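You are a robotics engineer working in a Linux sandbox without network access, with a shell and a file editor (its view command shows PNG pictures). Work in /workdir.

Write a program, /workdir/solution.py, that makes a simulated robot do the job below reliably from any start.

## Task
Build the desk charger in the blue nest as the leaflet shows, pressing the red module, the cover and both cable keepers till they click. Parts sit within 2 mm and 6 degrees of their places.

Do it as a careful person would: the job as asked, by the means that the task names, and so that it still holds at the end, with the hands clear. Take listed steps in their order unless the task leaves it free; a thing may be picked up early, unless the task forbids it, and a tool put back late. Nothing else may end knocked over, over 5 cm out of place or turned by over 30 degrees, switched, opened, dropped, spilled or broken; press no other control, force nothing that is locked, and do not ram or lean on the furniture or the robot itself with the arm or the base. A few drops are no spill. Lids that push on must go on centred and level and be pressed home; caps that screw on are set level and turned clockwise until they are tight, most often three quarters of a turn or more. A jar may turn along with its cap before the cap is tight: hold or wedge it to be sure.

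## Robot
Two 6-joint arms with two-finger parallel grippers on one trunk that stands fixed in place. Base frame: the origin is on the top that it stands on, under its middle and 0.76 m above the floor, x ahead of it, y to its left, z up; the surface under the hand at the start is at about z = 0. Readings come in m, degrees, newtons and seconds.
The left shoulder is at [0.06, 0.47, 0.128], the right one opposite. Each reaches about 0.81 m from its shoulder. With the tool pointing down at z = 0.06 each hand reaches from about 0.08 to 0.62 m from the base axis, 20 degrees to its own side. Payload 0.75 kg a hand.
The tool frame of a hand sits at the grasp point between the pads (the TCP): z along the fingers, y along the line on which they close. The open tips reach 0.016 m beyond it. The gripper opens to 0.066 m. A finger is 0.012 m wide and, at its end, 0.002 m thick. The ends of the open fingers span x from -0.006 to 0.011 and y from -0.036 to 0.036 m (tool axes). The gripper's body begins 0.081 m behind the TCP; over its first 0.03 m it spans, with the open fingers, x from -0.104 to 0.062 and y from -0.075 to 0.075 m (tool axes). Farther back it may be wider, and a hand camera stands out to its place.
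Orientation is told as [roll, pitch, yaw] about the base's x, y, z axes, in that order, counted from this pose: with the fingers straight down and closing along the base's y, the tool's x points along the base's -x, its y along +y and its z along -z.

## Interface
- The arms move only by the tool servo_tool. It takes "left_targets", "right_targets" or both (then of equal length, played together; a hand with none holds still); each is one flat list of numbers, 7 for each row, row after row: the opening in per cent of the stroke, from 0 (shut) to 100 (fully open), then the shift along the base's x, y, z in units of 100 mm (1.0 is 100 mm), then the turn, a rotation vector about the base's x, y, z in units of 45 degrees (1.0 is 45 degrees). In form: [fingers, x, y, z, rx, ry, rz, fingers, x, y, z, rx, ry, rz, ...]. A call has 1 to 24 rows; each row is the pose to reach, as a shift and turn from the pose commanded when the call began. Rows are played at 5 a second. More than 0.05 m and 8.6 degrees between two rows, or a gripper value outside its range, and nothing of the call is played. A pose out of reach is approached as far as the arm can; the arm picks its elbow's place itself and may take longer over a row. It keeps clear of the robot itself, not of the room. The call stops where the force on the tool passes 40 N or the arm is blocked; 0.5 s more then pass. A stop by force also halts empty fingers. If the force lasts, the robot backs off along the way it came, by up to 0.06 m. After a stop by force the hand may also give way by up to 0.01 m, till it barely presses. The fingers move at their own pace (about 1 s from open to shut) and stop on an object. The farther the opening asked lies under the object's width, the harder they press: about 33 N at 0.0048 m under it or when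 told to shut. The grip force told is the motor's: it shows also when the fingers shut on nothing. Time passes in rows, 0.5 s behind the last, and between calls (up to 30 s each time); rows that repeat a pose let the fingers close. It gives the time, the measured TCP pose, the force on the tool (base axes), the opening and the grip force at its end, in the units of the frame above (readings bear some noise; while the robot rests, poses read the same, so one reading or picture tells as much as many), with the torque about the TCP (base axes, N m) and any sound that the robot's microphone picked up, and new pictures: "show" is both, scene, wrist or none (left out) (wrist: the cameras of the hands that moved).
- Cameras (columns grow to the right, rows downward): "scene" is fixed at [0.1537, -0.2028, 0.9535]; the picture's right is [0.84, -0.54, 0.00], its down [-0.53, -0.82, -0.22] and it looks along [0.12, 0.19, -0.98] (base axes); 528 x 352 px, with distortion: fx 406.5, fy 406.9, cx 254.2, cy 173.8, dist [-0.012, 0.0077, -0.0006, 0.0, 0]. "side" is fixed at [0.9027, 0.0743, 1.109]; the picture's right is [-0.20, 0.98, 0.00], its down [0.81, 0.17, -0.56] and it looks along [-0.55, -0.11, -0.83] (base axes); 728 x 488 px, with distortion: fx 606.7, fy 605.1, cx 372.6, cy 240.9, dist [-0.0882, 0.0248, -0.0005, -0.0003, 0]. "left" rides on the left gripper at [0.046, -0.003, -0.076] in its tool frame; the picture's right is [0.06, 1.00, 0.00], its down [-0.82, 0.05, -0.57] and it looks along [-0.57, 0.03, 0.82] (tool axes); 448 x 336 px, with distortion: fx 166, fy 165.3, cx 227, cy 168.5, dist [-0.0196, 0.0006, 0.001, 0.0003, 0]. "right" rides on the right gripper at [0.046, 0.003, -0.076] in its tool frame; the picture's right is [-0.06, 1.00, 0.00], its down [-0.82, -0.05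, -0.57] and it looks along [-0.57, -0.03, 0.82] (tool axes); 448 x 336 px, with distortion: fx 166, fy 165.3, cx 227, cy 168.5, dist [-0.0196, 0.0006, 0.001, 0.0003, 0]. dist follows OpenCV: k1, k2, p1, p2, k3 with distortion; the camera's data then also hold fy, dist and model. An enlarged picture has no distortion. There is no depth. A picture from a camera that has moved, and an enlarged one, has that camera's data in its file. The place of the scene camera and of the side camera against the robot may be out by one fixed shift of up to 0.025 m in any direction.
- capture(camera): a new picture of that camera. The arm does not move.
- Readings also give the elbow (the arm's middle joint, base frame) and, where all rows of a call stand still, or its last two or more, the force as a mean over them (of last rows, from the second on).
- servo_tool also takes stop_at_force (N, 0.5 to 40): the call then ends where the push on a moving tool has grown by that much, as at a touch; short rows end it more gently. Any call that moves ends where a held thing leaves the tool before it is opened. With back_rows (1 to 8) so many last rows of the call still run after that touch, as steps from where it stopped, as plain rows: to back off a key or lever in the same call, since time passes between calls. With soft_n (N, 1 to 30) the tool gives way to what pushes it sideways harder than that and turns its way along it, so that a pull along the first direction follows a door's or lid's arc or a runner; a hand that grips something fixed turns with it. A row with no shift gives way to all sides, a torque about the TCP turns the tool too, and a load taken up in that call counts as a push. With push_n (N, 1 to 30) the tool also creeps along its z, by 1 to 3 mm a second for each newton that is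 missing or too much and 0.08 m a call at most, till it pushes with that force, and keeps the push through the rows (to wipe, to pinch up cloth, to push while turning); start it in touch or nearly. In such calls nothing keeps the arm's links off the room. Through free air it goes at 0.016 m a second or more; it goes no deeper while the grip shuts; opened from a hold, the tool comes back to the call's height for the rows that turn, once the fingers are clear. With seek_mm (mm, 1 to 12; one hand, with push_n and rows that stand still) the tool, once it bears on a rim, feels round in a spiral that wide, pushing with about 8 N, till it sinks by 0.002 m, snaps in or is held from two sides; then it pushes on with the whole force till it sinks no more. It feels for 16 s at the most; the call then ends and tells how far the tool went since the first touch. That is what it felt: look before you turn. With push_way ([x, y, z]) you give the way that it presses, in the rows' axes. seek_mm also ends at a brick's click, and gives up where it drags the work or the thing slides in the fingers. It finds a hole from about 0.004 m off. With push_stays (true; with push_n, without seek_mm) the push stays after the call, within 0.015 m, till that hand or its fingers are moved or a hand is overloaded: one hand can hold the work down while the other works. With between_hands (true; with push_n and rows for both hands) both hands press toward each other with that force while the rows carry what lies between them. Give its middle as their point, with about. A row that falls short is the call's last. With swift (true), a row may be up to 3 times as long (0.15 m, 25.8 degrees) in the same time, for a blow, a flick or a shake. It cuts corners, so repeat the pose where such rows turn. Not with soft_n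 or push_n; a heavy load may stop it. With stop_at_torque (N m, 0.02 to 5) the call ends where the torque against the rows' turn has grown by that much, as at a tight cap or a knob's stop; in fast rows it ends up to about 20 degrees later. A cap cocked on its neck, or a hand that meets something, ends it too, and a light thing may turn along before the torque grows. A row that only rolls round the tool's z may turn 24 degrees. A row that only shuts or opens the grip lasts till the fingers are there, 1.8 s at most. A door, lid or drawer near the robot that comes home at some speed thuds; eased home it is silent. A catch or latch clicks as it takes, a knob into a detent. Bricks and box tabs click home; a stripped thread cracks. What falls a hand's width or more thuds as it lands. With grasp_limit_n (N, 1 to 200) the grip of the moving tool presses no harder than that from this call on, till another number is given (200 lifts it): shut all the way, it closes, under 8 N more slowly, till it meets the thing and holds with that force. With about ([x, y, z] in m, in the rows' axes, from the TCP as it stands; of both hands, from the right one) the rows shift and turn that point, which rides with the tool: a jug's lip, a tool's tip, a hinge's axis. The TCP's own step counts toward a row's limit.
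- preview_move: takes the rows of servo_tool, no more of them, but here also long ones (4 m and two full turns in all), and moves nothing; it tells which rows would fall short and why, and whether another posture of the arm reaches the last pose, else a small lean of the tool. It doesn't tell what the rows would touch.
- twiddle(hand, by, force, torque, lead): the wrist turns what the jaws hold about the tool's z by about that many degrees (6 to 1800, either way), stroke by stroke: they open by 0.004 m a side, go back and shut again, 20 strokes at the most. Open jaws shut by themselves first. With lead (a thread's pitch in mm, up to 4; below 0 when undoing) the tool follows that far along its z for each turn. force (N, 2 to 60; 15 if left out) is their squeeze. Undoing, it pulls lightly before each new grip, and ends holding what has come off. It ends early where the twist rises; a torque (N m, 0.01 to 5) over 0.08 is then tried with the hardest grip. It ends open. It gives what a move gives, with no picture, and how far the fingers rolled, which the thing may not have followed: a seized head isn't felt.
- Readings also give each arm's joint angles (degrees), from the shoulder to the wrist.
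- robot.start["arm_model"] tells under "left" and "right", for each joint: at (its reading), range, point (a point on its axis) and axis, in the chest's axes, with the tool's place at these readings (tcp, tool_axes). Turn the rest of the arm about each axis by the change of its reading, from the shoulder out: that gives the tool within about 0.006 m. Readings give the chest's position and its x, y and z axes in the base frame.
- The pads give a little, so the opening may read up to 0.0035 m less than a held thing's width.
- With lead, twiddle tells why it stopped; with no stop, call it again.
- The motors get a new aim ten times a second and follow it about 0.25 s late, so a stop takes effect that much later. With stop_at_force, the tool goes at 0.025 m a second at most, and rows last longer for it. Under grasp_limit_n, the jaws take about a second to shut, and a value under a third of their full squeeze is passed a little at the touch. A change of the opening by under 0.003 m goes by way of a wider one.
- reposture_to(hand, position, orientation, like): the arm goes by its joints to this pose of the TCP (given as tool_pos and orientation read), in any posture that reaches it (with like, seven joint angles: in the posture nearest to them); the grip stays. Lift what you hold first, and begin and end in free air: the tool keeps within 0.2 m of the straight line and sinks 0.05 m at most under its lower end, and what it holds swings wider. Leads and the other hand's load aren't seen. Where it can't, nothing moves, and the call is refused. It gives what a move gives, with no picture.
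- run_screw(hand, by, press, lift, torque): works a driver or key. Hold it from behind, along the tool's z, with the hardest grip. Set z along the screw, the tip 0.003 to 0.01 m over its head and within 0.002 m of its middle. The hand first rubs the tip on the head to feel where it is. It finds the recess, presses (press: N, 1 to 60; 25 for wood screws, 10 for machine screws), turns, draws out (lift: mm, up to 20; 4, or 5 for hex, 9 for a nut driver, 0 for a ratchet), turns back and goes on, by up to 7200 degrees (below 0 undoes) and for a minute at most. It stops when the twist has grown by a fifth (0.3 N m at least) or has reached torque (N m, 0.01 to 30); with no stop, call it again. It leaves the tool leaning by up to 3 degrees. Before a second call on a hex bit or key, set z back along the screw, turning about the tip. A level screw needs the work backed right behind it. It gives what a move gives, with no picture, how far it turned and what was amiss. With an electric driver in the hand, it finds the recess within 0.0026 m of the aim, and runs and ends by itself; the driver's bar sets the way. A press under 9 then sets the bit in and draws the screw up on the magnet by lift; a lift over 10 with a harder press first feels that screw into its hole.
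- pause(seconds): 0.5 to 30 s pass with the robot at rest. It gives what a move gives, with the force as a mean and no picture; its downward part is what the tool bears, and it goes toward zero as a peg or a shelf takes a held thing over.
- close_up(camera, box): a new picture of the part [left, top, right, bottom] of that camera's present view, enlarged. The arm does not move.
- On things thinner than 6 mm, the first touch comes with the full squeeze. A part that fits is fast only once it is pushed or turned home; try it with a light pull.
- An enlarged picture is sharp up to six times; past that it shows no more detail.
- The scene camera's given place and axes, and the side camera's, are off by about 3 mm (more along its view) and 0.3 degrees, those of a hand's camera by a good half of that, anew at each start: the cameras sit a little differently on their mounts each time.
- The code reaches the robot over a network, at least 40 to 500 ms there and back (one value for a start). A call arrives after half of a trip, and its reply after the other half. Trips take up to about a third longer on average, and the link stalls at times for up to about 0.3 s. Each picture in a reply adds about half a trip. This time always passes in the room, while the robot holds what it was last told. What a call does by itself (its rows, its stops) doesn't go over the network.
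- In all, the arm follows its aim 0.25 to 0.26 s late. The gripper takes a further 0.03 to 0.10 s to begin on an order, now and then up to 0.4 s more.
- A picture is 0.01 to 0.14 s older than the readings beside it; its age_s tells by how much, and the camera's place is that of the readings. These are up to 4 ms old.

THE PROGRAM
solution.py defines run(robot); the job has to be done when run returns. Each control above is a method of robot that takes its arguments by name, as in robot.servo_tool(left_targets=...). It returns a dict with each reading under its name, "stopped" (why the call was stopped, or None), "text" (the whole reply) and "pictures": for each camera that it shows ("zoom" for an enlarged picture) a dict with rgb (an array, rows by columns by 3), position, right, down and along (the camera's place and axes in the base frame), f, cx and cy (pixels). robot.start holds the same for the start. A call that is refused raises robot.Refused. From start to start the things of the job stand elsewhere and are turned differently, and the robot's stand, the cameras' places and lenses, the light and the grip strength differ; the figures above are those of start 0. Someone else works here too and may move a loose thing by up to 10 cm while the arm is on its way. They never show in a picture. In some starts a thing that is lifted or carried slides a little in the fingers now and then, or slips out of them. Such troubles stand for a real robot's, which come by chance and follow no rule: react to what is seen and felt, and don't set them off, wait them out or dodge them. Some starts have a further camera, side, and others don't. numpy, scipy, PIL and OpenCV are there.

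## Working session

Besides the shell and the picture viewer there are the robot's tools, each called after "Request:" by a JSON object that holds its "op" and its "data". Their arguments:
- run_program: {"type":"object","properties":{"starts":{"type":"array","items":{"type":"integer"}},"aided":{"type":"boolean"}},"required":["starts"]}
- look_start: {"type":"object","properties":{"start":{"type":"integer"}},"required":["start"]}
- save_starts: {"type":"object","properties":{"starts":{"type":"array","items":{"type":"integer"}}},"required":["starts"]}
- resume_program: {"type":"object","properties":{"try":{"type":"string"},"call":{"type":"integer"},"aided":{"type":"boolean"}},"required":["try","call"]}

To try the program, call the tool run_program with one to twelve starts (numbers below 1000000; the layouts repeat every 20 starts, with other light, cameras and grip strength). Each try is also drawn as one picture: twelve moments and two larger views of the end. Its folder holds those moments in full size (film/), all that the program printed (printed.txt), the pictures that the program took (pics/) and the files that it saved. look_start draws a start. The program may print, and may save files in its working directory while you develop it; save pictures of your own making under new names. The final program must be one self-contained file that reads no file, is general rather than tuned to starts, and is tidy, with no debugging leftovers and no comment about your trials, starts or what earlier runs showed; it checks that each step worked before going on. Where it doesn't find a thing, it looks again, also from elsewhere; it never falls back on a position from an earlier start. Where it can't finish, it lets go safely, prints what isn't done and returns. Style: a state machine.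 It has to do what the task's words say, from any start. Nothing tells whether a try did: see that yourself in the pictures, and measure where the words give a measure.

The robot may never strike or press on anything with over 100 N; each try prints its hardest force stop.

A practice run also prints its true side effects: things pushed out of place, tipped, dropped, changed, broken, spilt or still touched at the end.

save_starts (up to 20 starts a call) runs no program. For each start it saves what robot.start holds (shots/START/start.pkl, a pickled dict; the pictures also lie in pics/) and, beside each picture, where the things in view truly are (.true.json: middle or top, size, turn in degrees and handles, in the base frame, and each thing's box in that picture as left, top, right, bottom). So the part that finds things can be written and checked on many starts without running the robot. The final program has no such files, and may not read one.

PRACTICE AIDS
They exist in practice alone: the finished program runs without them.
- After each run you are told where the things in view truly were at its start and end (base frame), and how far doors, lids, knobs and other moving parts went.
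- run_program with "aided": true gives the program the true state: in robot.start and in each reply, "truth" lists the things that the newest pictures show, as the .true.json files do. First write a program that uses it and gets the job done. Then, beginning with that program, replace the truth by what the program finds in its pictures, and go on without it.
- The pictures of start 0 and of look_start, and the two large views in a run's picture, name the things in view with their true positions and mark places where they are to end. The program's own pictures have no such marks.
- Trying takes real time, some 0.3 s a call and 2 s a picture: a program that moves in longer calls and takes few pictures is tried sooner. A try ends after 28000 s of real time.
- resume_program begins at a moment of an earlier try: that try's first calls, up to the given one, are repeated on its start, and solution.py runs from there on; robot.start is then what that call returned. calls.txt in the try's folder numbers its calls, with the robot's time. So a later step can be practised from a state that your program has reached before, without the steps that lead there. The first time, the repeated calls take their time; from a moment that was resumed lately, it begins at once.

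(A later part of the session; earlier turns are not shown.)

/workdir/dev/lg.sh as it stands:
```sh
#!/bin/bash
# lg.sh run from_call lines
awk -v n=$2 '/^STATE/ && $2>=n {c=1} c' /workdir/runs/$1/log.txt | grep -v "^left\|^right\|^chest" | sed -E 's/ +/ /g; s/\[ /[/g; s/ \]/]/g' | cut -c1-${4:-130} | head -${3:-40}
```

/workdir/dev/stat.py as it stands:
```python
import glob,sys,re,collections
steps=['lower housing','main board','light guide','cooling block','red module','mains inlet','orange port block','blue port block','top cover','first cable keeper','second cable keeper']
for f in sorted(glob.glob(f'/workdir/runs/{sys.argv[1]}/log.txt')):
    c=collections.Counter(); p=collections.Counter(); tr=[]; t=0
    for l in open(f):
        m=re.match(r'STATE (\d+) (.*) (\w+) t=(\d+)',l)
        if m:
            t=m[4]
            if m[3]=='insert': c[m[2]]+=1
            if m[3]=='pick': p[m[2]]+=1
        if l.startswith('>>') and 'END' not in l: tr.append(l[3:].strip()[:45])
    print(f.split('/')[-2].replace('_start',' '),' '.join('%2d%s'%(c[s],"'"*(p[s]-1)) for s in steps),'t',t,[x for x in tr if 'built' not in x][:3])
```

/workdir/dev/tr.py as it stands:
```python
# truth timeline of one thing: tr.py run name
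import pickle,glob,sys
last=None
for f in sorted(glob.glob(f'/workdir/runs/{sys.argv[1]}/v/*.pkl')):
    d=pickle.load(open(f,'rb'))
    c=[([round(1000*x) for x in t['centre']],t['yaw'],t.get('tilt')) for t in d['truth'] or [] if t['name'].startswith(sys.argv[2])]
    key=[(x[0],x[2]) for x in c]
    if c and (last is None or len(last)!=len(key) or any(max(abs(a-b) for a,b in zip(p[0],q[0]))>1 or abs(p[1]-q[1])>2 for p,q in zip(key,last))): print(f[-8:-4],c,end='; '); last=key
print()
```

Request:
{"op": "run_program", "data": {"starts": [211,229,239,224,240,241,242,243,245,246,248,254], "aided": true}}

```text
start 211: the program ran to its end; ended at 1069 s after 581 calls; force stops 0; side effects: none; picture: runs/029_start211/film.png
truly, at the start (base frame, m): assembly nest middle [0.195, 0.067, 0.011], turned 174.0 degrees; lower housing middle [0.435, 0.219, 0.022], turned 178.0 degrees; main board middle [0.455, -0.05, 0.022], turned -90.0 degrees; mains inlet middle [0.227, 0.198, 0.011], turned -109.0 degrees; blue port block middle [0.365, 0.003, 0.023], turned -26.0 degrees; orange port block middle [0.518, -0.057, 0.011], turned 20.0 degrees; cooling block middle [0.27, -0.098, 0.005], turned -150.0 degrees; light guide middle [0.269, -0.034, 0.006], turned 90.0 degrees; control module middle [0.213, 0.25, 0.003], turned -116.0 degrees; top cover middle [0.457, 0.062, 0.018], turned -90.0 degrees; cable keeper middle [0.218, -0.093, 0.008], turned 174.0 degrees; cable keeper middle [0.399, 0.114, 0.02], turned 168.0 degrees; kit tray middle [0.395, 0.078, 0.006], turned -90.0 degrees; closing jig middle [0.33, 0.32, 0.021], turned -90.0 degrees; screwed charger board middle [0.475, 0.32, 0.02], turned -80.0 degrees; torn foam tray middle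 [0.446, -0.194, 0.01], turned -105.0 degrees
truly, at the end (base frame, m): assembly nest middle [0.195, 0.067, 0.011], turned 175.0 degrees; lower housing middle [0.195, 0.067, 0.026], turned -5.0 degrees; main board middle [0.195, 0.067, 0.033], turned -5.0 degrees; mains inlet middle [0.146, 0.072, 0.033], turned -5.0 degrees; blue port block middle [0.245, 0.075, 0.033], turned -5.0 degrees; orange port block middle [0.242, 0.05, 0.033], turned -5.0 degrees; cooling block middle [0.194, 0.067, 0.033], turned 175.0 degrees; light guide middle [0.222, 0.069, 0.036], turned 25.0 degrees; control module middle [0.208, 0.066, 0.035], turned 174.0 degrees; top cover middle [0.195, 0.067, 0.042], turned -5.0 degrees; cable keeper middle [0.187, 0.068, 0.057], turned 175.0 degrees; cable keeper middle [0.163, 0.07, 0.057], turned -5.0 degrees; electric screwdriver middle [0.268, -0.37, 0.02], turned -33.0 degrees; fitted charger board middle [0.291, 0.434, 0.01], turned -50.0 degrees
truly, parts that move: feeder side door turns from 0 (shut) to 110 (open) degrees: 0 at the start, 0 to 0 on the way, 0 at the end; direction switch slides from 0 (shut) to 12 (open) mm: 0 at the start, 0 to 0 on the way, 0 at the end; air valve turns from 0 (shut) to 90 (open) degrees: 90 at the start, 90 to 90 on the way, 90 at the end
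main board: something is in the way of the fingers
The charger is built.
END done 11 calls 581 t=1069 real=2023 cpu=143

start 229: the program ran to its end; ended at 1052 s after 533 calls; force stops 0; side effects: none; picture: runs/029_start229/film.png
truly, at the start (base frame, m): assembly nest middle [0.182, 0.048, 0.011], turned -84.0 degrees; lower housing middle [0.457, 0.19, 0.02], turned -90.0 degrees; main board middle [0.455, -0.05, 0.022], turned -90.0 degrees; mains inlet middle [0.515, -0.073, 0.011], turned -63.0 degrees; blue port block middle [0.34, 0.096, 0.023], turned -159.0 degrees; orange port block middle [0.376, 0.138, 0.023], turned -13.0 degrees; cooling block middle [0.379, -0.042, 0.021], turned -90.0 degrees; light guide middle [0.194, 0.237, 0.016], turned -78.0 degrees; control module middle [0.409, 0.303, 0.003], turned -143.0 degrees; top cover middle [0.457, 0.062, 0.018], turned -90.0 degrees; cable keeper middle [0.237, 0.316, 0.008], turned 63.0 degrees; cable keeper middle [0.343, -0.077, 0.02], turned -147.0 degrees; kit tray middle [0.395, 0.078, 0.006], turned -90.0 degrees; torn foam tray middle [0.446, -0.194, 0.01], turned -105.0 degrees; feeder side door middle [0.445, -0.359, 0.271], turned to 0.0 degrees (shut 0.0, open 110.0); closing jig middle [0.33, 0.32, 0.021], turned -90.0 degrees
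truly, at the end (base frame, m): assembly nest middle [0.182, 0.048, 0.011], turned -84.0 degrees; lower housing middle [0.181, 0.047, 0.026], turned -84.0 degrees; main board middle [0.181, 0.047, 0.033], turned -84.0 degrees; mains inlet middle [0.176, 0.096, 0.033], turned -84.0 degrees; blue port block middle [0.199, 0.0, 0.033], turned -84.0 degrees; orange port block middle [0.173, -0.003, 0.033], turned -84.0 degrees; cooling block middle [0.181, 0.048, 0.033], turned 95.0 degrees; light guide middle [0.188, 0.021, 0.036], turned -87.0 degrees; control module middle [0.183, 0.034, 0.035], turned 96.0 degrees; top cover middle [0.181, 0.047, 0.042], turned -84.0 degrees; cable keeper middle [0.18, 0.055, 0.057], turned 96.0 degrees; cable keeper middle [0.178, 0.079, 0.057], turned -84.0 degrees; electric screwdriver middle [0.268, -0.37, 0.02], turned -33.0 degrees
truly, parts that move: feeder side door turns from 0 (shut) to 110 (open) degrees: 0 at the start, 0 to 0 on the way, 0 at the end; counter reset button slides from 0 (shut) to 3 (open) mm: -0 at the start, -0 to -0 on the way, -0 at the end
main board: something is in the way of the fingers
The charger is built.
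END done 11 calls 533 t=1052 real=1812 cpu=141

start 239: the program ran to its end; ended at 900 s after 485 calls; force stops 0; side effects: none; picture: runs/029_start239/film.png
truly, at the start (base frame, m): assembly nest middle [0.202, 0.098, 0.011], turned -111.0 degrees; lower housing middle [0.457, 0.09, 0.02], turned -90.0 degrees; main board middle [0.455, -0.15, 0.022], turned -90.0 degrees; mains inlet middle [0.4, 0.134, 0.023], turned 158.0 degrees; blue port block middle [0.241, -0.1, 0.011], turned -3.0 degrees; orange port block middle [0.366, -0.005, 0.023], turned -149.0 degrees; cooling block middle [0.182, -0.075, 0.005], turned -165.0 degrees; light guide middle [0.513, -0.055, 0.016], turned 82.0 degrees; control module middle [0.233, -0.162, 0.003], turned -17.0 degrees; top cover middle [0.457, -0.038, 0.018], turned -90.0 degrees; cable keeper middle [0.326, -0.13, 0.02], turned -15.0 degrees; cable keeper middle [0.517, 0.041, 0.008], turned 77.0 degrees; closing jig middle [0.33, 0.22, 0.021], turned -90.0 degrees; kit tray middle [0.395, -0.022, 0.006], turned -90.0 degrees; fitted charger board middle [0.291, 0.334, 0.01], turned -50.0 degrees; charger middle [0.3, 0.342, 0.01], turned -50.0 degrees
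truly, at the end (base frame, m): assembly nest middle [0.202, 0.098, 0.011], turned -111.0 degrees; lower housing middle [0.202, 0.097, 0.026], turned -110.0 degrees; main board middle [0.202, 0.097, 0.033], turned -110.0 degrees; mains inlet middle [0.219, 0.143, 0.033], turned -110.0 degrees; blue port block middle [0.198, 0.047, 0.033], turned -110.0 degrees; orange port block middle [0.173, 0.056, 0.033], turned -110.0 degrees; cooling block middle [0.203, 0.098, 0.033], turned 70.0 degrees; light guide middle [0.197, 0.07, 0.036], turned 157.0 degrees; control module middle [0.198, 0.085, 0.035], turned 69.0 degrees; top cover middle [0.202, 0.097, 0.042], turned -110.0 degrees; cable keeper middle [0.213, 0.127, 0.057], turned -110.0 degrees; cable keeper middle [0.205, 0.105, 0.057], turned 70.0 degrees; usb test plug middle [0.203, 0.525, 0.004], turned -90.0 degrees; fitted charger board middle [0.267, 0.436, 0.01], turned -105.0 degrees; charger middle [0.278, 0.433, 0.01], turned -105.0 degrees; electric screwdriver middle [0.268, -0.47, 0.02], turned -33.0 degrees
truly, parts that move: feeder side door turns from 0 (shut) to 110 (open) degrees: 0 at the start, 0 to 0 on the way, 0 at the end
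The charger is built.
END done 11 calls 485 t=900 real=1559 cpu=129

start 224: the program ran to its end; ended at 1566 s after 802 calls; force stops 0; side effects: none; picture: runs/029_start224/film.png
truly, at the start (base frame, m): assembly nest middle [0.184, -0.033, 0.011], turned -160.0 degrees; lower housing middle [0.457, 0.09, 0.02], turned -90.0 degrees; main board middle [0.47, -0.164, 0.023], turned -178.0 degrees; mains inlet middle [0.346, 0.147, 0.023], turned -65.0 degrees; blue port block middle [0.376, -0.173, 0.023], turned -24.0 degrees; orange port block middle [0.315, -0.219, 0.009], turned 99.0 degrees; cooling block middle [0.388, -0.055, 0.017], turned -63.0 degrees; light guide middle [0.278, 0.137, 0.016], turned 123.0 degrees; control module middle [0.225, 0.091, 0.003], turned -155.0 degrees; top cover middle [0.457, -0.038, 0.018], turned -90.0 degrees; cable keeper middle [0.232, -0.148, 0.008], turned -111.0 degrees; cable keeper middle [0.413, 0.203, 0.008], turned 65.0 degrees; kit tray middle [0.395, -0.022, 0.006], turned -90.0 degrees; closing jig middle [0.33, 0.22, 0.021], turned -90.0 degrees; screwed charger board middle [0.475, 0.22, 0.02], turned -80.0 degrees; torn foam tray middle [0.446, -0.294, 0.01], turned -105.0 degrees
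truly, at the end (base frame, m): assembly nest middle [0.184, -0.033, 0.011], turned -160.0 degrees; lower housing middle [0.184, -0.033, 0.026], turned 20.0 degrees; main board middle [0.185, -0.033, 0.033], turned 19.0 degrees; mains inlet middle [0.138, -0.049, 0.033], turned 20.0 degrees; blue port block middle [0.226, -0.004, 0.033], turned 20.0 degrees; orange port block middle [0.234, -0.029, 0.033], turned 20.0 degrees; cooling block middle [0.184, -0.033, 0.033], turned -162.0 degrees; light guide middle [0.209, -0.02, 0.036], turned 61.0 degrees; control module middle [0.197, -0.028, 0.035], turned -161.0 degrees; top cover middle [0.184, -0.033, 0.042], turned 20.0 degrees; cable keeper middle [0.177, -0.035, 0.057], turned -160.0 degrees; cable keeper middle [0.154, -0.044, 0.057], turned 20.0 degrees; usb test plug middle [0.203, 0.525, 0.004], turned -90.0 degrees; fitted charger board middle [0.267, 0.436, 0.01], turned -105.0 degrees; electric screwdriver middle [0.268, -0.47, 0.02], turned -33.0 degrees; charger middle [0.278, 0.433, 0.01], turned -105.0 degrees
truly, parts that move: feeder side door turns from 0 (shut) to 110 (open) degrees: 0 at the start, 0 to 0 on the way, 0 at the end
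mains inlet: the nest is not where it was
mains inlet: it is nowhere to be seen
mains inlet: the nest is not where it was
The charger is built.
END done 11 calls 802 t=1566 real=3038 cpu=287

start 240: the program ran to its end; ended at 1164 s after 541 calls; force stops 0; side effects: none; picture: runs/029_start240/film.png
truly, at the start (base frame, m): assembly nest middle [0.19, -0.075, 0.011], turned -76.0 degrees; lower housing middle [0.46, 0.158, 0.021], turned 179.0 degrees; main board middle [0.517, -0.119, 0.018], turned -81.0 degrees; mains inlet middle [0.254, 0.15, 0.011], turned 110.0 degrees; blue port block middle [0.517, -0.065, 0.009], turned 6.0 degrees; orange port block middle [0.362, 0.066, 0.023], turned 162.0 degrees; cooling block middle [0.379, -0.142, 0.021], turned -90.0 degrees; light guide middle [0.277, 0.058, 0.016], turned 4.0 degrees; control module middle [0.202, 0.063, 0.003], turned -66.0 degrees; top cover middle [0.277, -0.224, 0.013], turned 178.0 degrees; cable keeper middle [0.445, -0.027, 0.02], turned -50.0 degrees; cable keeper middle [0.348, -0.014, 0.02], turned 127.0 degrees; kit tray middle [0.395, -0.022, 0.006], turned -90.0 degrees; feeder side door middle [0.445, -0.459, 0.271], turned to 0.0 degrees (shut 0.0, open 110.0); closing jig middle [0.33, 0.22, 0.021], turned -90.0 degrees; screwed charger board middle [0.475, 0.22, 0.02], turned -80.0 degrees
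truly, at the end (base frame, m): assembly nest middle [0.19, -0.074, 0.011], turned -76.0 degrees; lower housing middle [0.19, -0.074, 0.026], turned -76.0 degrees; main board middle [0.19, -0.074, 0.033], turned -75.0 degrees; mains inlet middle [0.178, -0.027, 0.033], turned -76.0 degrees; blue port block middle [0.215, -0.118, 0.033], turned -76.0 degrees; orange port block middle [0.19, -0.124, 0.033], turned -76.0 degrees; cooling block middle [0.19, -0.072, 0.033], turned 105.0 degrees; light guide middle [0.201, -0.099, 0.036], turned -107.0 degrees; control module middle [0.194, -0.086, 0.035], turned 105.0 degrees; top cover middle [0.19, -0.074, 0.042], turned -76.0 degrees; cable keeper middle [0.182, -0.043, 0.057], turned 104.0 degrees; cable keeper middle [0.188, -0.066, 0.057], turned 104.0 degrees; usb test plug middle [0.203, 0.525, 0.004], turned -90.0 degrees; fitted charger board middle [0.267, 0.436, 0.01], turned -105.0 degrees; charger middle [0.278, 0.433, 0.01], turned -105.0 degrees; electric screwdriver middle [0.268, -0.47, 0.02], turned -33.0 degrees
truly, parts that move: feeder side door turns from 0 (shut) to 110 (open) degrees: 0 at the start, 0 to 0 on the way, 0 at the end; direction switch slides from 0 (shut) to 12 (open) mm: 0 at the start, 0 to 0 on the way, 0 at the end; tester power button slides from 0 (shut) to 3 (open) mm: -0 at the start, -0 to -0 on the way, -0 at the end
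The charger is built.
END done 11 calls 541 t=1164 real=1895 cpu=146

start 241: the program ran to its end; ended at 1004 s after 507 calls; force stops 0; side effects: none; picture: runs/029_start241/film.png
truly, at the start (base frame, m): assembly nest middle [0.226, -0.028, 0.011], turned -85.0 degrees; lower housing middle [0.457, 0.09, 0.02], turned -90.0 degrees; main board middle [0.455, -0.15, 0.022], turned -90.0 degrees; mains inlet middle [0.515, 0.114, 0.011], turned -129.0 degrees; blue port block middle [0.507, -0.143, 0.011], turned 176.0 degrees; orange port block middle [0.206, -0.152, 0.011], turned -99.0 degrees; cooling block middle [0.275, -0.185, 0.005], turned -129.0 degrees; light guide middle [0.19, 0.098, 0.016], turned -177.0 degrees; control module middle [0.261, 0.133, 0.003], turned 7.0 degrees; top cover middle [0.457, -0.038, 0.018], turned -90.0 degrees; cable keeper middle [0.327, 0.021, 0.02], turned 179.0 degrees; cable keeper middle [0.369, -0.129, 0.02], turned -87.0 degrees; closing jig middle [0.33, 0.22, 0.021], turned -90.0 degrees; feeder side door middle [0.445, -0.459, 0.271], turned to 0.0 degrees (shut 0.0, open 110.0); torn foam tray middle [0.446, -0.294, 0.01], turned -105.0 degrees; screwed charger board middle [0.475, 0.22, 0.02], turned -80.0 degrees
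truly, at the end (base frame, m): assembly nest middle [0.226, -0.028, 0.011], turned -85.0 degrees; lower housing middle [0.226, -0.027, 0.026], turned -85.0 degrees; main board middle [0.226, -0.027, 0.033], turned -85.0 degrees; mains inlet middle [0.223, 0.021, 0.033], turned -86.0 degrees; blue port block middle [0.243, -0.075, 0.033], turned -86.0 degrees; orange port block middle [0.217, -0.077, 0.033], turned -86.0 degrees; cooling block middle [0.226, -0.026, 0.033], turned 95.0 degrees; light guide middle [0.232, -0.053, 0.036], turned -179.0 degrees; control module middle [0.227, -0.04, 0.035], turned 95.0 degrees; top cover middle [0.226, -0.027, 0.042], turned -86.0 degrees; cable keeper middle [0.224, 0.005, 0.057], turned 94.0 degrees; cable keeper middle [0.226, -0.019, 0.057], turned 94.0 degrees; usb test plug middle [0.203, 0.525, 0.004], turned -90.0 degrees; fitted charger board middle [0.267, 0.436, 0.01], turned -105.0 degrees; charger middle [0.278, 0.433, 0.01], turned -105.0 degrees; electric screwdriver middle [0.268, -0.47, 0.02], turned -33.0 degrees
truly, parts that move: feeder side door turns from 0 (shut) to 110 (open) degrees: 0 at the start, 0 to 0 on the way, 0 at the end
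The charger is built.
END done 11 calls 507 t=1004 real=1693 cpu=132

start 242: the program ran to its end; ended at 1075 s after 530 calls; force stops 0; side effects: none; picture: runs/029_start242/film.png
truly, at the start (base frame, m): assembly nest middle [0.19, -0.014, 0.011], turned -95.0 degrees; lower housing middle [0.42, 0.107, 0.022], turned -104.0 degrees; main board middle [0.426, -0.16, 0.023], turned -38.0 degrees; mains inlet middle [0.247, 0.112, 0.011], turned -165.0 degrees; blue port block middle [0.316, 0.051, 0.023], turned -9.0 degrees; orange port block middle [0.334, -0.099, 0.023], turned -91.0 degrees; cooling block middle [0.297, -0.211, 0.005], turned -98.0 degrees; light guide middle [0.209, 0.125, 0.016], turned -65.0 degrees; control module middle [0.325, 0.098, 0.018], turned -90.0 degrees; top cover middle [0.457, -0.038, 0.018], turned -90.0 degrees; cable keeper middle [0.494, 0.103, 0.02], turned 88.0 degrees; cable keeper middle [0.395, -0.014, 0.02], turned 84.0 degrees; kit tray middle [0.395, -0.022, 0.006], turned -90.0 degrees; closing jig middle [0.33, 0.22, 0.021], turned -90.0 degrees; torn foam tray middle [0.446, -0.294, 0.01], turned -105.0 degrees; screwed charger board middle [0.475, 0.22, 0.02], turned -80.0 degrees
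truly, at the end (base frame, m): assembly nest middle [0.19, -0.014, 0.011], turned -95.0 degrees; lower housing middle [0.19, -0.015, 0.026], turned 85.0 degrees; main board middle [0.19, -0.015, 0.033], turned 85.0 degrees; mains inlet middle [0.186, -0.063, 0.033], turned 85.0 degrees; blue port block middle [0.181, 0.035, 0.033], turned 85.0 degrees; orange port block middle [0.207, 0.033, 0.033], turned 85.0 degrees; cooling block middle [0.19, -0.016, 0.033], turned -95.0 degrees; light guide middle [0.189, 0.012, 0.036], turned -66.0 degrees; control module middle [0.191, -0.002, 0.035], turned -95.0 degrees; top cover middle [0.19, -0.015, 0.042], turned 85.0 degrees; cable keeper middle [0.19, -0.023, 0.057], turned 85.0 degrees; cable keeper middle [0.188, -0.047, 0.057], turned 85.0 degrees; usb test plug middle [0.203, 0.525, 0.004], turned -90.0 degrees; electric screwdriver middle [0.268, -0.47, 0.02], turned -33.0 degrees; fitted charger board middle [0.267, 0.436, 0.01], turned -105.0 degrees; charger middle [0.278, 0.433, 0.01], turned -105.0 degrees
truly, parts that move: feeder side door turns from 0 (shut) to 110 (open) degrees: 0 at the start, 0 to 0 on the way, 0 at the end; tester power button slides from 0 (shut) to 3 (open) mm: -0 at the start, -0 to -0 on the way, -0 at the end
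The charger is built.
END done 11 calls 530 t=1075 real=1801 cpu=140

start 243: the program ran to its end; ended at 1856 s after 760 calls; force stops 0; side effects: none; picture: runs/029_start243/film.png
truly, at the start (base frame, m): assembly nest middle [0.17, -0.093, 0.011], turned 160.0 degrees; lower housing middle [0.457, -0.01, 0.02], turned -90.0 degrees; main board middle [0.455, -0.25, 0.022], turned -90.0 degrees; mains inlet middle [0.437, 0.086, 0.011], turned -178.0 degrees; blue port block middle [0.384, -0.232, 0.023], turned 130.0 degrees; orange port block middle [0.371, -0.272, 0.023], turned 117.0 degrees; cooling block middle [0.521, 0.049, 0.005], turned -2.0 degrees; light guide middle [0.22, -0.257, 0.016], turned -73.0 degrees; control module middle [0.325, -0.002, 0.018], turned -90.0 degrees; top cover middle [0.457, -0.138, 0.018], turned -90.0 degrees; cable keeper middle [0.512, -0.251, 0.007], turned 164.0 degrees; cable keeper middle [0.262, -0.271, 0.008], turned -48.0 degrees; closing jig middle [0.33, 0.12, 0.021], turned -90.0 degrees; kit tray middle [0.395, -0.122, 0.006], turned -90.0 degrees; fitted charger board middle [0.291, 0.234, 0.01], turned -50.0 degrees; charger middle [0.3, 0.242, 0.01], turned -50.0 degrees
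truly, at the end (base frame, m): assembly nest middle [0.171, -0.093, 0.011], turned 160.0 degrees; lower housing middle [0.17, -0.093, 0.026], turned -21.0 degrees; main board middle [0.17, -0.093, 0.033], turned -21.0 degrees; mains inlet middle [0.125, -0.075, 0.033], turned -21.0 degrees; blue port block middle [0.221, -0.098, 0.033], turned -20.0 degrees; orange port block middle [0.211, -0.122, 0.033], turned -21.0 degrees; cooling block middle [0.169, -0.092, 0.033], turned 159.0 degrees; light guide middle [0.197, -0.098, 0.036], turned 170.0 degrees; control module middle [0.182, -0.097, 0.035], turned 158.0 degrees; top cover middle [0.17, -0.093, 0.042], turned -21.0 degrees; cable keeper middle [0.14, -0.082, 0.057], turned -20.0 degrees; cable keeper middle [0.163, -0.09, 0.057], turned -21.0 degrees; usb test plug middle [0.203, 0.425, 0.004], turned -90.0 degrees; tester power button middle [0.244, 0.475, 0.027], slid to -0.0 (shut 0.0, open 0.003); test button middle [0.244, 0.522, 0.027], slid to -0.0 (shut 0.0, open 0.003); fitted charger board middle [0.267, 0.336, 0.01], turned -105.0 degrees
truly, parts that move: tester power button slides from 0 (shut) to 3 (open) mm: -0 at the start, -0 to -0 on the way, -0 at the end; test button slides from 0 (shut) to 3 (open) mm: -0 at the start, -0 to -0 on the way, -0 at the end
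The charger is built.
END done 11 calls 760 t=1856 real=3853 cpu=171

start 245: the program ran to its end; ended at 1320 s after 737 calls; force stops 0; side effects: none; picture: runs/029_start245/film.png
truly, at the start (base frame, m): assembly nest middle [0.188, -0.107, 0.011], turned -112.0 degrees; lower housing middle [0.446, -0.02, 0.022], turned -16.0 degrees; main board middle [0.455, -0.25, 0.022], turned -90.0 degrees; mains inlet middle [0.414, 0.086, 0.011], turned -151.0 degrees; blue port block middle [0.262, -0.266, 0.011], turned 136.0 degrees; orange port block middle [0.521, -0.161, 0.011], turned 145.0 degrees; cooling block middle [0.385, -0.157, 0.017], turned -18.0 degrees; light guide middle [0.22, 0.042, 0.016], turned -46.0 degrees; control module middle [0.27, -0.08, 0.003], turned -12.0 degrees; top cover middle [0.457, -0.138, 0.018], turned -90.0 degrees; cable keeper middle [0.534, 0.102, 0.008], turned 161.0 degrees; cable keeper middle [0.266, -0.375, 0.008], turned 106.0 degrees; closing jig middle [0.33, 0.12, 0.021], turned -90.0 degrees; screwed charger board middle [0.475, 0.12, 0.02], turned -80.0 degrees; kit tray middle [0.395, -0.122, 0.006], turned -90.0 degrees; fitted charger board middle [0.291, 0.234, 0.01], turned -50.0 degrees
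truly, at the end (base frame, m): assembly nest middle [0.188, -0.107, 0.011], turned -112.0 degrees; lower housing middle [0.187, -0.107, 0.026], turned 68.0 degrees; main board middle [0.187, -0.108, 0.033], turned 68.0 degrees; mains inlet middle [0.414, 0.086, 0.011], turned -151.0 degrees; blue port block middle [0.262, -0.266, 0.011], turned 136.0 degrees; orange port block middle [0.521, -0.161, 0.011], turned 145.0 degrees; cooling block middle [0.186, -0.109, 0.033], turned -112.0 degrees; light guide middle [0.193, -0.081, 0.036], turned 23.0 degrees; control module middle [0.192, -0.095, 0.035], turned -112.0 degrees; top cover middle [0.457, -0.138, 0.018], turned -90.0 degrees; cable keeper middle [0.534, 0.102, 0.008], turned 161.0 degrees; cable keeper middle [0.266, -0.375, 0.008], turned 106.0 degrees; usb test plug middle [0.203, 0.425, 0.004], turned -90.0 degrees; tester power button middle [0.244, 0.475, 0.027], slid to -0.0 (shut 0.0, open 0.003); test button middle [0.244, 0.522, 0.027], slid to -0.0 (shut 0.0, open 0.003); fitted charger board middle [0.267, 0.336, 0.01], turned -105.0 degrees
truly, parts that move: feeder side door turns from 0 (shut) to 110 (open) degrees: 0 at the start, 0 to 0 on the way, 0 at the end; tester power button slides from 0 (shut) to 3 (open) mm: -0 at the start, -0 to -0 on the way, -0 at the end; test button slides from 0 (shut) to 3 (open) mm: -0 at the start, -0 to -0 on the way, -0 at the end
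main board: it has slipped out of the fingers
red module: it does not sit in its place
red module: it is nowhere to be seen
light guide: it may have come loose
light guide: it does not sit in its place
cooling block: it may have come loose
light guide: it does not sit in its place
red module: it is nowhere to be seen
Not fitted: red module, mains inlet, orange port block, blue port block, top cover, first cable keeper, second cable keeper
END done 4 calls 737 t=1320 real=2328 cpu=259

start 246: the program ran to its end; ended at 799 s after 425 calls; force stops 0; side effects: none; picture: runs/029_start246/film.png
truly, at the start (base frame, m): assembly nest middle [0.188, 0.125, 0.011], turned 29.0 degrees; lower housing middle [0.442, 0.213, 0.022], turned 48.0 degrees; main board middle [0.427, -0.034, 0.023], turned -3.0 degrees; mains inlet middle [0.332, 0.147, 0.023], turned 129.0 degrees; blue port block middle [0.296, 0.016, 0.023], turned -15.0 degrees; orange port block middle [0.52, 0.098, 0.011], turned 177.0 degrees; cooling block middle [0.265, -0.06, 0.005], turned -172.0 degrees; light guide middle [0.528, 0.187, 0.016], turned -79.0 degrees; control module middle [0.27, 0.237, 0.003], turned 180.0 degrees; top cover middle [0.457, 0.062, 0.018], turned -90.0 degrees; cable keeper middle [0.52, -0.006, 0.008], turned -153.0 degrees; cable keeper middle [0.397, 0.068, 0.02], turned 58.0 degrees; kit tray middle [0.395, 0.078, 0.006], turned -90.0 degrees; closing jig middle [0.33, 0.32, 0.021], turned -90.0 degrees; torn foam tray middle [0.446, -0.194, 0.01], turned -105.0 degrees; screwed charger board middle [0.475, 0.32, 0.02], turned -80.0 degrees
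truly, at the end (base frame, m): assembly nest middle [0.188, 0.125, 0.011], turned 30.0 degrees; lower housing middle [0.188, 0.125, 0.026], turned 30.0 degrees; main board middle [0.188, 0.125, 0.033], turned 30.0 degrees; mains inlet middle [0.145, 0.101, 0.033], turned 30.0 degrees; blue port block middle [0.223, 0.16, 0.033], turned 30.0 degrees; orange port block middle [0.236, 0.138, 0.033], turned 30.0 degrees; cooling block middle [0.187, 0.124, 0.033], turned -150.0 degrees; light guide middle [0.209, 0.142, 0.036], turned 4.0 degrees; control module middle [0.199, 0.132, 0.035], turned -150.0 degrees; top cover middle [0.188, 0.125, 0.042], turned 29.0 degrees; cable keeper middle [0.181, 0.121, 0.057], turned 30.0 degrees; cable keeper middle [0.16, 0.109, 0.057], turned 30.0 degrees; electric screwdriver middle [0.268, -0.37, 0.02], turned -33.0 degrees; fitted charger board middle [0.291, 0.434, 0.01], turned -50.0 degrees; usb test plug middle [0.203, 0.625, 0.004], turned -90.0 degrees
truly, parts that move: feeder side door turns from 0 (shut) to 110 (open) degrees: 0 at the start, 0 to 0 on the way, 0 at the end; direction switch slides from 0 (shut) to 12 (open) mm: 0 at the start, 0 to 0 on the way, 0 at the end; air valve turns from 0 (shut) to 90 (open) degrees: 90 at the start, 90 to 90 on the way, 90 at the end
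The charger is built.
END done 11 calls 425 t=799 real=1481 cpu=121

start 248: the program ran to its end; ended at 1031 s after 530 calls; force stops 0; side effects: none; picture: runs/029_start248/film.png
truly, at the start (base frame, m): assembly nest middle [0.186, 0.089, 0.011], turned 20.0 degrees; lower housing middle [0.472, 0.19, 0.022], turned 1.0 degrees; main board middle [0.364, 0.127, 0.023], turned 177.0 degrees; mains inlet middle [0.348, 0.232, 0.023], turned -118.0 degrees; blue port block middle [0.354, -0.027, 0.023], turned 78.0 degrees; orange port block middle [0.519, -0.021, 0.011], turned -155.0 degrees; cooling block middle [0.199, -0.157, 0.005], turned -64.0 degrees; light guide middle [0.272, -0.006, 0.006], turned 90.0 degrees; control module middle [0.436, 0.272, 0.003], turned -164.0 degrees; top cover middle [0.457, 0.062, 0.018], turned -90.0 degrees; cable keeper middle [0.264, 0.221, 0.008], turned -68.0 degrees; cable keeper middle [0.379, -0.064, 0.02], turned 71.0 degrees; torn foam tray middle [0.446, -0.194, 0.01], turned -105.0 degrees; kit tray middle [0.395, 0.078, 0.006], turned -90.0 degrees; feeder side door middle [0.445, -0.359, 0.271], turned to 0.0 degrees (shut 0.0, open 110.0); closing jig middle [0.33, 0.32, 0.021], turned -90.0 degrees
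truly, at the end (base frame, m): assembly nest middle [0.186, 0.089, 0.011], turned 20.0 degrees; lower housing middle [0.186, 0.089, 0.026], turned 20.0 degrees; main board middle [0.186, 0.089, 0.033], turned 20.0 degrees; mains inlet middle [0.14, 0.072, 0.033], turned 21.0 degrees; blue port block middle [0.227, 0.119, 0.033], turned 21.0 degrees; orange port block middle [0.236, 0.094, 0.033], turned 21.0 degrees; cooling block middle [0.186, 0.089, 0.033], turned -160.0 degrees; light guide middle [0.21, 0.103, 0.036], turned -18.0 degrees; control module middle [0.199, 0.094, 0.035], turned -160.0 degrees; top cover middle [0.186, 0.089, 0.042], turned 20.0 degrees; cable keeper middle [0.178, 0.087, 0.057], turned 20.0 degrees; cable keeper middle [0.156, 0.078, 0.057], turned 20.0 degrees; electric screwdriver middle [0.268, -0.37, 0.02], turned -33.0 degrees; fitted charger board middle [0.291, 0.434, 0.01], turned -50.0 degrees; usb test plug middle [0.203, 0.625, 0.004], turned -90.0 degrees; fitted charger board middle [0.267, 0.536, 0.01], turned -105.0 degrees
truly, parts that move: feeder side door turns from 0 (shut) to 110 (open) degrees: 0 at the start, 0 to 0 on the way, 0 at the end; direction switch slides from 0 (shut) to 12 (open) mm: 0 at the start, 0 to 0 on the way, 0 at the end; counter reset button slides from 0 (shut) to 3 (open) mm: -0 at the start, -0 to -0 on the way, -0 at the end
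orange port block: it is no longer where it was seen
The charger is built.
END done 11 calls 530 t=1031 real=1768 cpu=152

start 254: the program ran to its end; ended at 1132 s after 522 calls; force stops 0; side effects: none; picture: runs/029_start254/film.png
truly, at the start (base frame, m): assembly nest middle [0.175, -0.053, 0.011], turned -106.0 degrees; lower housing middle [0.457, 0.14, 0.02], turned -90.0 degrees; main board middle [0.503, -0.095, 0.02], turned 91.0 degrees; mains inlet middle [0.223, 0.091, 0.011], turned 179.0 degrees; blue port block middle [0.322, 0.129, 0.023], turned 176.0 degrees; orange port block middle [0.283, 0.145, 0.011], turned -93.0 degrees; cooling block middle [0.507, 0.091, 0.009], turned -180.0 degrees; light guide middle [0.519, -0.029, 0.016], turned 147.0 degrees; control module middle [0.349, 0.214, 0.003], turned 160.0 degrees; top cover middle [0.457, 0.012, 0.018], turned -90.0 degrees; cable keeper middle [0.348, -0.158, 0.011], turned 180.0 degrees; cable keeper middle [0.364, 0.139, 0.02], turned -105.0 degrees; closing jig middle [0.33, 0.27, 0.021], turned -90.0 degrees; torn foam tray middle [0.446, -0.244, 0.01], turned -105.0 degrees; kit tray middle [0.395, 0.028, 0.006], turned -90.0 degrees; screwed charger board middle [0.475, 0.27, 0.02], turned -80.0 degrees
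truly, at the end (base frame, m): assembly nest middle [0.175, -0.053, 0.011], turned -106.0 degrees; lower housing middle [0.175, -0.053, 0.026], turned 74.0 degrees; main board middle [0.175, -0.052, 0.033], turned 74.0 degrees; mains inlet middle [0.223, 0.091, 0.011], turned 179.0 degrees; blue port block middle [0.322, 0.129, 0.023], turned 176.0 degrees; orange port block middle [0.283, 0.145, 0.011], turned -93.0 degrees; cooling block middle [0.175, -0.053, 0.033], turned -106.0 degrees; light guide middle [0.179, -0.025, 0.036], turned 72.0 degrees; control module middle [0.349, 0.214, 0.003], turned 160.0 degrees; top cover middle [0.457, 0.012, 0.018], turned -90.0 degrees; cable keeper middle [0.348, -0.158, 0.011], turned 180.0 degrees; cable keeper middle [0.364, 0.139, 0.02], turned -105.0 degrees; electric screwdriver middle [0.268, -0.42, 0.02], turned -33.0 degrees; usb test plug middle [0.203, 0.575, 0.004], turned -90.0 degrees; fitted charger board middle [0.267, 0.486, 0.01], turned -105.0 degrees; fitted charger board middle [0.291, 0.384, 0.01], turned -50.0 degrees
truly, parts that move: feeder side door turns from 0 (shut) to 110 (open) degrees: 0 at the start, 0 to 0 on the way, 0 at the end
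red module: it is no longer where it was seen
red module: it is no longer where it was seen
red module: it is no longer where it was seen
red module: it is no longer where it was seen
red module: it is no longer where it was seen
red module: it is no longer where it was seen
red module: it is no longer where it was seen
red module: it is no longer where it was seen
red module: it is no longer where it was seen
red module: it is no longer where it was seen
red module: it is no longer where it was seen
Not fitted: red module, mains inlet, orange port block, blue port block, top cover, first cable keeper, second cable keeper
END done 4 calls 522 t=1132 real=1836 cpu=197
```

```bash
cd /workdir; python dev/stat.py '029*' | cut -c1-75; n=$(grep 'STATE.*red module find' runs/029_start254/log.txt | head -1 | cut -d' ' -f2); dev/lg.sh 029_start254 $n 50 130 | grep -v ' mv '
```

```text
029 211  1  3'  2  1'  1'  3 10  2  3  1  1 t 1062 ['main board: something 
029 224  1  1  1  4  2'  1  4'  3  9  1  1 t 1558 ['mains inlet: the nest i
029 229  1  1'  1  2  1'  2  1  1  1  1  7 t 1045 ['main board: something i
029 239  1  2  1  2'  1'  1  1  1  1  1  3 t 892 []
029 240  1  1  1  1  1'  2  9  3''  1  1  1 t 1155 []
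029 241  1  1  1  1'  1''  1  3  6  1  1  1 t 996 []
029 242  2  1  1  1'  2  2  1  4  1  1  2' t 1067 []
029 243  1  1  1  2'  3  5  9  1' 22  1  1'' t 1850 []
029 245  1  1' 26'''  1'  1'  0  0  0  0  0  0 t 1314 ['main board: it has 
029 246  1  1  1  1  1  6  1  1  1  1  1 t 791 []
029 248  1  1  1  1'  1'  4  1''  1  1  1  1 t 1024 ['orange port block: it
029 254  1  3'  1  1  0''''''''''  0  0  0  0  0  0 t 1123 ['red module: it
STATE 218 cooling block accept t=476 real=851
STATE 218 red module find t=476 real=851
 adopt 0227 MODULE [348.4 218.29 2.76] yaw 77.8 tilt 90.7 sup [0.67 0.62] z [2.14 -0.52]
 misfit [-292.28 93.22 -32.29 12.98 -89.92 13.16]
STATE 227 red module choose t=504 real=892
 plan 22.35 left w 26 final lean 46/45 tip [2.12 -0. 17.12] goal [177.29 -36.3 24.56]
STATE 227 red module pick t=504 real=893
 track 0230 MODULE NO sup [0.04 0.04] inn [-1.98 0.22 -0.65 0.12 0.32 -0.2] z 0.9
>> red module: it is no longer where it was seen
STATE 230 red module recover t=514 real=905
STATE 231 red module review t=518 real=909
 track top TRAY OK sup [0.68] inn [-0.49 -0.91 4.13 -0.12 -0.16 -0.16] z 1.8
 nest [173.48 -50.25 10.46] moved [0.38 -0.33 0.07 -0. -0.02 0.04]
 nest [173.64 -50.09 10.45] moved [0.17 0.16 -0.01 0. 0. 0.]
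STATE 247 red module inspect t=537 real=945
 track 0249 HOUSING OK sup [0.77 0.78] inn [0.12 0.34 0.34 0. -0.27 -0.06] z 1.0
 track 0249 NEST OK sup [0.76] inn [-0.05 0.49 -0.43 0.07 -0.06 -0.04] z 1.7
 track 0249 BOARD OK sup [0.48] inn [-0.01 -0.43 0.5 -0.25 0.09 -0.03] z 1.2
 track 0249 HOUSING OK sup [0.78 0.7] inn [0.03 -0.1 0.15 -0.07 -0.17 -0.03] z 0.6
 misfit [0.46 -0.07 0.3 0.05 0.08 -0.06]
 track 0249 BOARD OK sup [0.48 0.48] inn [-0.03 -0.24 0.39 -0.22 0.14 -0.01] z 1.0
 misfit [0.49 -0.24 -0.24 -0.14 0.07 -0.44]
 track 0249 GUIDE OK sup [0.52 0.58] inn [-0.06 1.15 -2.07 -2.11 -0.16 0.81] z 1.8
 misfit [-0.39 -0.17 0.22 0.02 -0.2 0.18]
 track 0249 COOLER OK sup [0.59 0.6] inn [0.04 0.24 -0.5 0.13 -0.23 0.64] z 1.0
 misfit [0.16 -0.12 0.02 -0.03 0.13 0.43]
STATE 249 red module find t=540 real=952
 adopt 0255 MODULE [348.67 217.81 2.59] yaw 78.2 tilt 91.7 sup [0.54 0.52] z [1.54 1.37]
 misfit [-291.99 93.35 -32.5 12.83 -90.87 13.12]
STATE 255 red module choose t=560 real=980
 plan 22.62 left w 26 final lean 47/45 tip [2.12 0. 17.12] goal [177.56 -36.49 24.68]
STATE 255 red module pick t=560 real=981
 track 0259 MODULE NO sup [0.01 0.04] inn [-3.22 -0.51 0.28 0.08 -0.09 -0.22] z 1.5
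>> red module: it is no longer where it was seen
STATE 259 red module recover t=574 real=996
STATE 260 red module review t=578 real=1000
```

```bash
cd /workdir; n=$(grep 'STATE.*red module align' runs/029_start245/log.txt | head -1 | cut -d' ' -f2); dev/lg.sh 029_start245 $n 110 130 | grep -v ' mv .*free'; python dev/tr.py 029_start245 control | cut -c1-900
```

```text
STATE 300 red module align t=542 real=928
 track 0301 MODULE OK sup [0.52 0.69] inn [-2.32 -6.07 -2.19 -12.86 5.34 0.14] z 3.3
 track 0301 HOUSING OK sup [0.69 0.69] inn [-0.16 0.44 -0.47 -0.16 0.05 0.05] z 1.1
 track 0301 BOARD OK sup [0.56] inn [0.05 -0.02 -0.11 -0.09 -0.03 0.04] z 0.4
 track 0301 NEST OK sup [0.85] inn [0.02 0.1 0.17 -0.04 0.09 0.01] z 0.7
 track 0303 MODULE OK sup [0.63 0.66] inn [-0.43 -0.65 -6.49 -1.23 -2.86 0.13] z 4.2
 track 0303 BOARD OK sup [0.62 0.62] inn [-0.27 0.2 0.01 -0.24 0.05 -0.05] z 1.1
 track 0303 HOUSING OK sup [0.64] inn [-0.02 0.17 0.01 -0.03 -0.08 0.04] z 0.9
 track 0303 NEST OK sup [0.88] inn [-0.03 0.49 -0.34 0.47 0.4 0.22] z 3.6
STATE 303 red module insert t=544 real=935
 mv 304 l cont to [196.53 -83.09 63.23] miss [-0.14 0.42 -1.89] F [0. 0.5 -2.7] w 25.1
 mv 306 l cont to [198.42 -84.26 56.93] miss [1.76 -0.75 -2.2] F [4.6 -12.7 -2.] w 25.1
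 misfit [0.1 -2. -1.27 -0.14 -0.31 0.11]
 mv 307 l cont to [197. -83.83 56.89] miss [0.34 -0.32 -0.23] F [1.8 -2.4 -2.1] w 25.1
 bear 3 [196.63 -81.47 51.54] F [2.5 -3.2 5.1]
 bear 6 [196.49 -81.06 51.22] F [1. -1.2 9.5]
 track 0310 MODULE OK sup [0.91 0.85] inn [0.98 -0.37 -4.05 0.58 -1.45 0.14] z 3.4
 track 0310 HOUSING OK sup [0.68 0.68] inn [0.09 -0.14 0.29 -0.22 0. -0.06] z 1.1
 track 0310 BOARD OK sup [0.58] inn [-0.15 0.33 0.27 -0.27 -0.1 0.14] z 1.5
 track 0310 NEST OK sup [0.87] inn [0.24 0.06 -0.09 0.4 0.33 0.16] z 2.6
 misfit [1.97 0.83 -8.86 0.31 -1.43 -0.54]
 mv 311 l cont to [196.38 -81.05 51.3] miss [0.15 0.42 0.3] F [-1.2 3. -0.7] w 25.1
 mv 313 l cont to [197.29 -80.31 63.75] miss [0.24 0.41 0.5] F [-1.1 2.9 -1.7] w 31.0
STATE 314 red module check t=562 real=963
 track 0316 HOUSING OK sup [0.61 0.62] inn [-1.02 -0.04 0.49 0.25 0.54 0.08] z 1.6
 track 0316 NEST NO sup [0.75] inn [1.65 1.87 -2.63 -0.4 -0.63 -0.21] z 8.8
 track 0316 BOARD OK sup [0.5] inn [-0.2 0.25 0.34 -0.01 -0.08 0.17] z 1.1
 track 0316 MODULE OK sup [0.36 0.4] inn [-1.35 4.69 -1.05 14.15 -0.91 6.75] z 2.8
 track 0319 HOUSING OK sup [0.62 0.62] inn [-0.65 -0.49 0.22 0.11 0.19 -0.02] z 1.5
 track 0319 BOARD OK sup [0.47] inn [0.02 -0.23 0.05 0.12 0.22 -0.08] z 1.3
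 track 0319 NEST OK sup [0.66] inn [0. -0.24 0.17 0.33 0.38 -0.21] z 2.9
 track 0319 MODULE NO sup [0.3 0.31] inn [4.77 -4.54 2.02 -10.11 -6.09 0.05] z 2.6
 misfit [1.57 1.84 -12. 4.24 -4.23 5.79]
 misfit [1.57 1.84 -12. 4.24 -4.23 5.79]
>> red module: it does not sit in its place
STATE 319 red module recover t=574 real=979
 mv 320 l cont to [191.9 -88.23 112.89] miss [0.7 -0.14 -0.31] F [-3.2 9.6 -3.7] w 65.7
STATE 320 red module review t=577 real=983
 track top TRAY OK sup [0.82] inn [0.1 0.78 1.3 -0. -0.01 -0.03] z 1.3
 nest [186.43 -109.51 10.45] moved [-0.4 0.11 0.01 -0. 0.01 -0.06]
 nest [186.18 -109.34 10.45] moved [-0.25 0.17 0. -0. 0. -0.03]
STATE 336 red module inspect t=591 real=1006
 track 0338 HOUSING OK sup [0.77 0.77] inn [0.16 1.27 0.15 -0.17 0.18 -0.06] z 2.2
 track 0338 NEST OK sup [0.81] inn [0.58 0.44 -1. -0.1 -0.65 -0.03] z 3.4
 track 0338 BOARD OK sup [0.52] inn [-0.26 -0.28 0.4 -0.53 0.03 0.02] z 1.6
 track 0338 HOUSING OK sup [0.76 0.77] inn [-0.13 -0.09 0.22 -0.27 0.28 -0.04] z 1.0
 misfit [0.62 0.14 0.35 0.09 0. -0.07]
 track 0338 BOARD OK sup [0.52 0.51] inn [-0.16 -0.22 0.37 -0.42 -0.02 0.04] z 1.3
 misfit [0.23 0.43 -0.15 0.03 0.1 0.]
 track 0338 GUIDE OK sup [0.17 0.16] inn [-0.92 0.01 -0.42 0.37 -0.32 2.21] z 4.3
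 misfit [-0.38 -0.61 -0.12 0.15 -0.08 0.59]
 track 0338 COOLER OK sup [0.51 0.53] inn [0.18 0.01 -0.19 0.12 0.03 -0.4] z 0.8
 misfit [0.01 0.26 -0.19 0.07 0.05 -0.]
STATE 338 red module find t=594 real=1011
 lose MODULE [190. -94. 24.]
STATE 342 red module search t=603 real=1027
 track top TRAY OK sup [0.83] inn [0.2 0.21 1.36 0.03 -0.04 -0.] z 1.2
 nest [185.94 -109.22 10.45] moved [-0.03 -0.01 0.01 -0. 0. -0.01]
STATE 356 red module find t=611 real=1050
STATE 356 red module search t=611 real=1050
 track top TRAY OK sup [0.83] inn [0.15 0.18 1.25 0.03 -0.04 0.] z 1.2
 nest [185.93 -109.23 10.45] moved [-0.02 -0.01 0.01 -0. 0. -0.01]
STATE 368 red module find t=611 real=1070
STATE 368 red module search t=611 real=1070
 enter MODULE [186. -109. 27.] yaw 0 tilt 0
STATE 368 red module find t=611 real=1070
 lose MODULE [186. -109. 27.]
STATE 373 red module search t=637 real=1096
 track top TRAY OK sup [0.73] inn [2.77 -12.66 9.99 -0. 0.12 -0.05] z 1.2
 nest [185.91 -109.24 10.46] moved [-0.01 0. 0.01 -0. -0. -0.]
STATE 381 red module find t=646 real=1124
STATE 381 red module search t=646 real=1124
STATE 384 red module find t=658 real=1141
STATE 384 red module search t=658 real=1141
STATE 386 red module find t=666 real=1153
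STATE 386 red module search t=666 real=1153
STATE 391 red module find t=682 real=1173
STATE 391 red module search t=682 real=1173
STATE 395 red module find t=694 real=1190
STATE 395 red module search t=694 real=1190
 enter MODULE [283. -25. 11.] yaw 36 tilt 175
STATE 397 red module find t=699 real=1198
 lose MODULE [283. -25. 11.]
STATE 401 red module search t=708 real=1212
STATE 406 red module find t=722 real=1231
0020 [([270, -80, 3], -12.0, 90)]; 0276 [([270, -79, 35], -153.0, 89)]; 0278 [([198, 46, 28], -100.0, 90)]; 0288 [([201, 48, 3], 150.0, 90)]; 0298 [([201, 45, 39], -106.0, 90)]; 0301 [([190, -95, 69], -113.0, 0)]; 0303 [([190, -90, 45], -113.0, 14)]; 0310 [([193, -88, 34], -113.0, 15)]; 0316 [([194, -89, 32], -109.0, 90)]; 0466 [([194, -90, 31], -112.0, 49)]; 0477 [([193, -92, 34], -111.0, 29)]; 0483 [([192, -96, 34], -112.0, 66)]; 0521 [([193, -93, 32], 66.0, 90)]; 0526 [([194, -92, 32], -112.0, 57)]; 0538 [([194, -92, 33], -111.0, 23)]; 0544 [([195, -89, 30], -112.0, 57)]; 0576 [([196, -88, 29], -112.0, 60)]; 0590 [([195, -92, 34], -112.0, 23)]; 0598 [([193, -96, 35], -111.0, 33)]; 0601 [([194, -95, 32], 69.0, 90)]; 0603 [([195, -92, 32], -111.0, 37)]; 0612 [([192, -96, 35], -112.0, 32)]; 0623 [([191, -97, 35], -112.0, 48)]; 0625 [([191, -96, 35], -112.0, 37)]; 0633 [([192, -95, 35], -
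```

```bash
cd /workdir; cat dev/mont.py; python dev/mont.py /tmp/m.png 3 1 runs/029_start245/v/0298o.png runs/029_start245/v/0301o.png runs/029_start245/v/0303o.png runs/029_start245/v/0310o.png runs/029_start254/v/0227o.png runs/029_start254/v/0230o.png; dev/lg.sh 029_start245 288 22 130
```

```text
#!/usr/bin/env python3
import sys
from PIL import Image, ImageDraw
# usage: mont.py out cols scale files...
out,cols,sc=sys.argv[1],int(sys.argv[2]),float(sys.argv[3]); fs=sys.argv[4:]
ims=[Image.open(f).convert('RGB') for f in fs]
w=int(max(i.width for i in ims)*sc);h=int(max(i.height for i in ims)*sc)
W=Image.new('RGB',(w*cols,h*((len(ims)+cols-1)//cols)))
for k,i in enumerate(ims):
    i=i.resize((int(i.width*sc),int(i.height*sc)),Image.LANCZOS) if sc!=1 else i
    ImageDraw.Draw(i).text((2,2),fs[k].split('/')[-1][:-4],fill=(255,255,0))
    W.paste(i,((k%cols)*w,(k//cols)*h))
W.save(out)
STATE 290 red module choose t=520 real=898
 plan 5.65 left w 26 final lean 44/45 tip [1.06 0. 16.06] goal [191.98 -96.57 24.8]
STATE 290 red module pick t=520 real=899
 mv 291 l free to [189.9 52.43 48.93] miss [2.05 -0.23 -0.67] F [-0.5 -4.7 -0.5] w 34.8
 track 0292 MODULE OK sup [0.78 0.78] inn [0.94 -0.52 0.22 -0.2 0.6 0.29] z 1.6
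 mv 293 l free to [186.97 53.46 31.11] miss [-1.19 0.93 -2.56] F [0.1 3.1 -2.9] w 34.8
 mv 294 l free to [187.57 51.77 17.7] miss [-0.59 -0.75 0.03] F [-0.5 0.8 -1.9] w 34.8
 mv 296 l cont to [188.69 51.98 31.34] miss [-0.27 -0.63 1.45] F [-0.2 3.4 0.1] w 25.1
 mv 297 l free to [188.25 50. 53.82] miss [-0.44 -1.98 0.49] F [0.1 -2.2 1.1] w 25.1
 track 0298 MODULE OK sup [0.65 0.65] inn [0.46 -0.3 0.38 0.09 -0.51 0.26] z 1.0
STATE 298 red module carry t=535 real=918
 mv 300 l free to [194.88 -83.19 82.04] miss [-2.35 0.13 1.87] F [0.4 -0.4 2.1] w 25.1
STATE 300 red module align t=542 real=928
 track 0301 MODULE OK sup [0.52 0.69] inn [-2.32 -6.07 -2.19 -12.86 5.34 0.14] z 3.3
 track 0301 HOUSING OK sup [0.69 0.69] inn [-0.16 0.44 -0.47 -0.16 0.05 0.05] z 1.1
 track 0301 BOARD OK sup [0.56] inn [0.05 -0.02 -0.11 -0.09 -0.03 0.04] z 0.4
 track 0301 NEST OK sup [0.85] inn [0.02 0.1 0.17 -0.04 0.09 0.01] z 0.7
 mv 302 l free to [193.58 -82.51 61.71] miss [-3.39 1.24 -2.58] F [-0.9 5.5 -1.6] w 25.1
 track 0303 MODULE OK sup [0.63 0.66] inn [-0.43 -0.65 -6.49 -1.23 -2.86 0.13] z 4.2
 track 0303 BOARD OK sup [0.62 0.62] inn [-0.27 0.2 0.01 -0.24 0.05 -0.05] z 1.1
 track 0303 HOUSING OK sup [0.64] inn [-0.02 0.17 0.01 -0.03 -0.08 0.04] z 0.9
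 track 0303 NEST OK sup [0.88] inn [-0.03 0.49 -0.34 0.47 0.4 0.22] z 3.6
```

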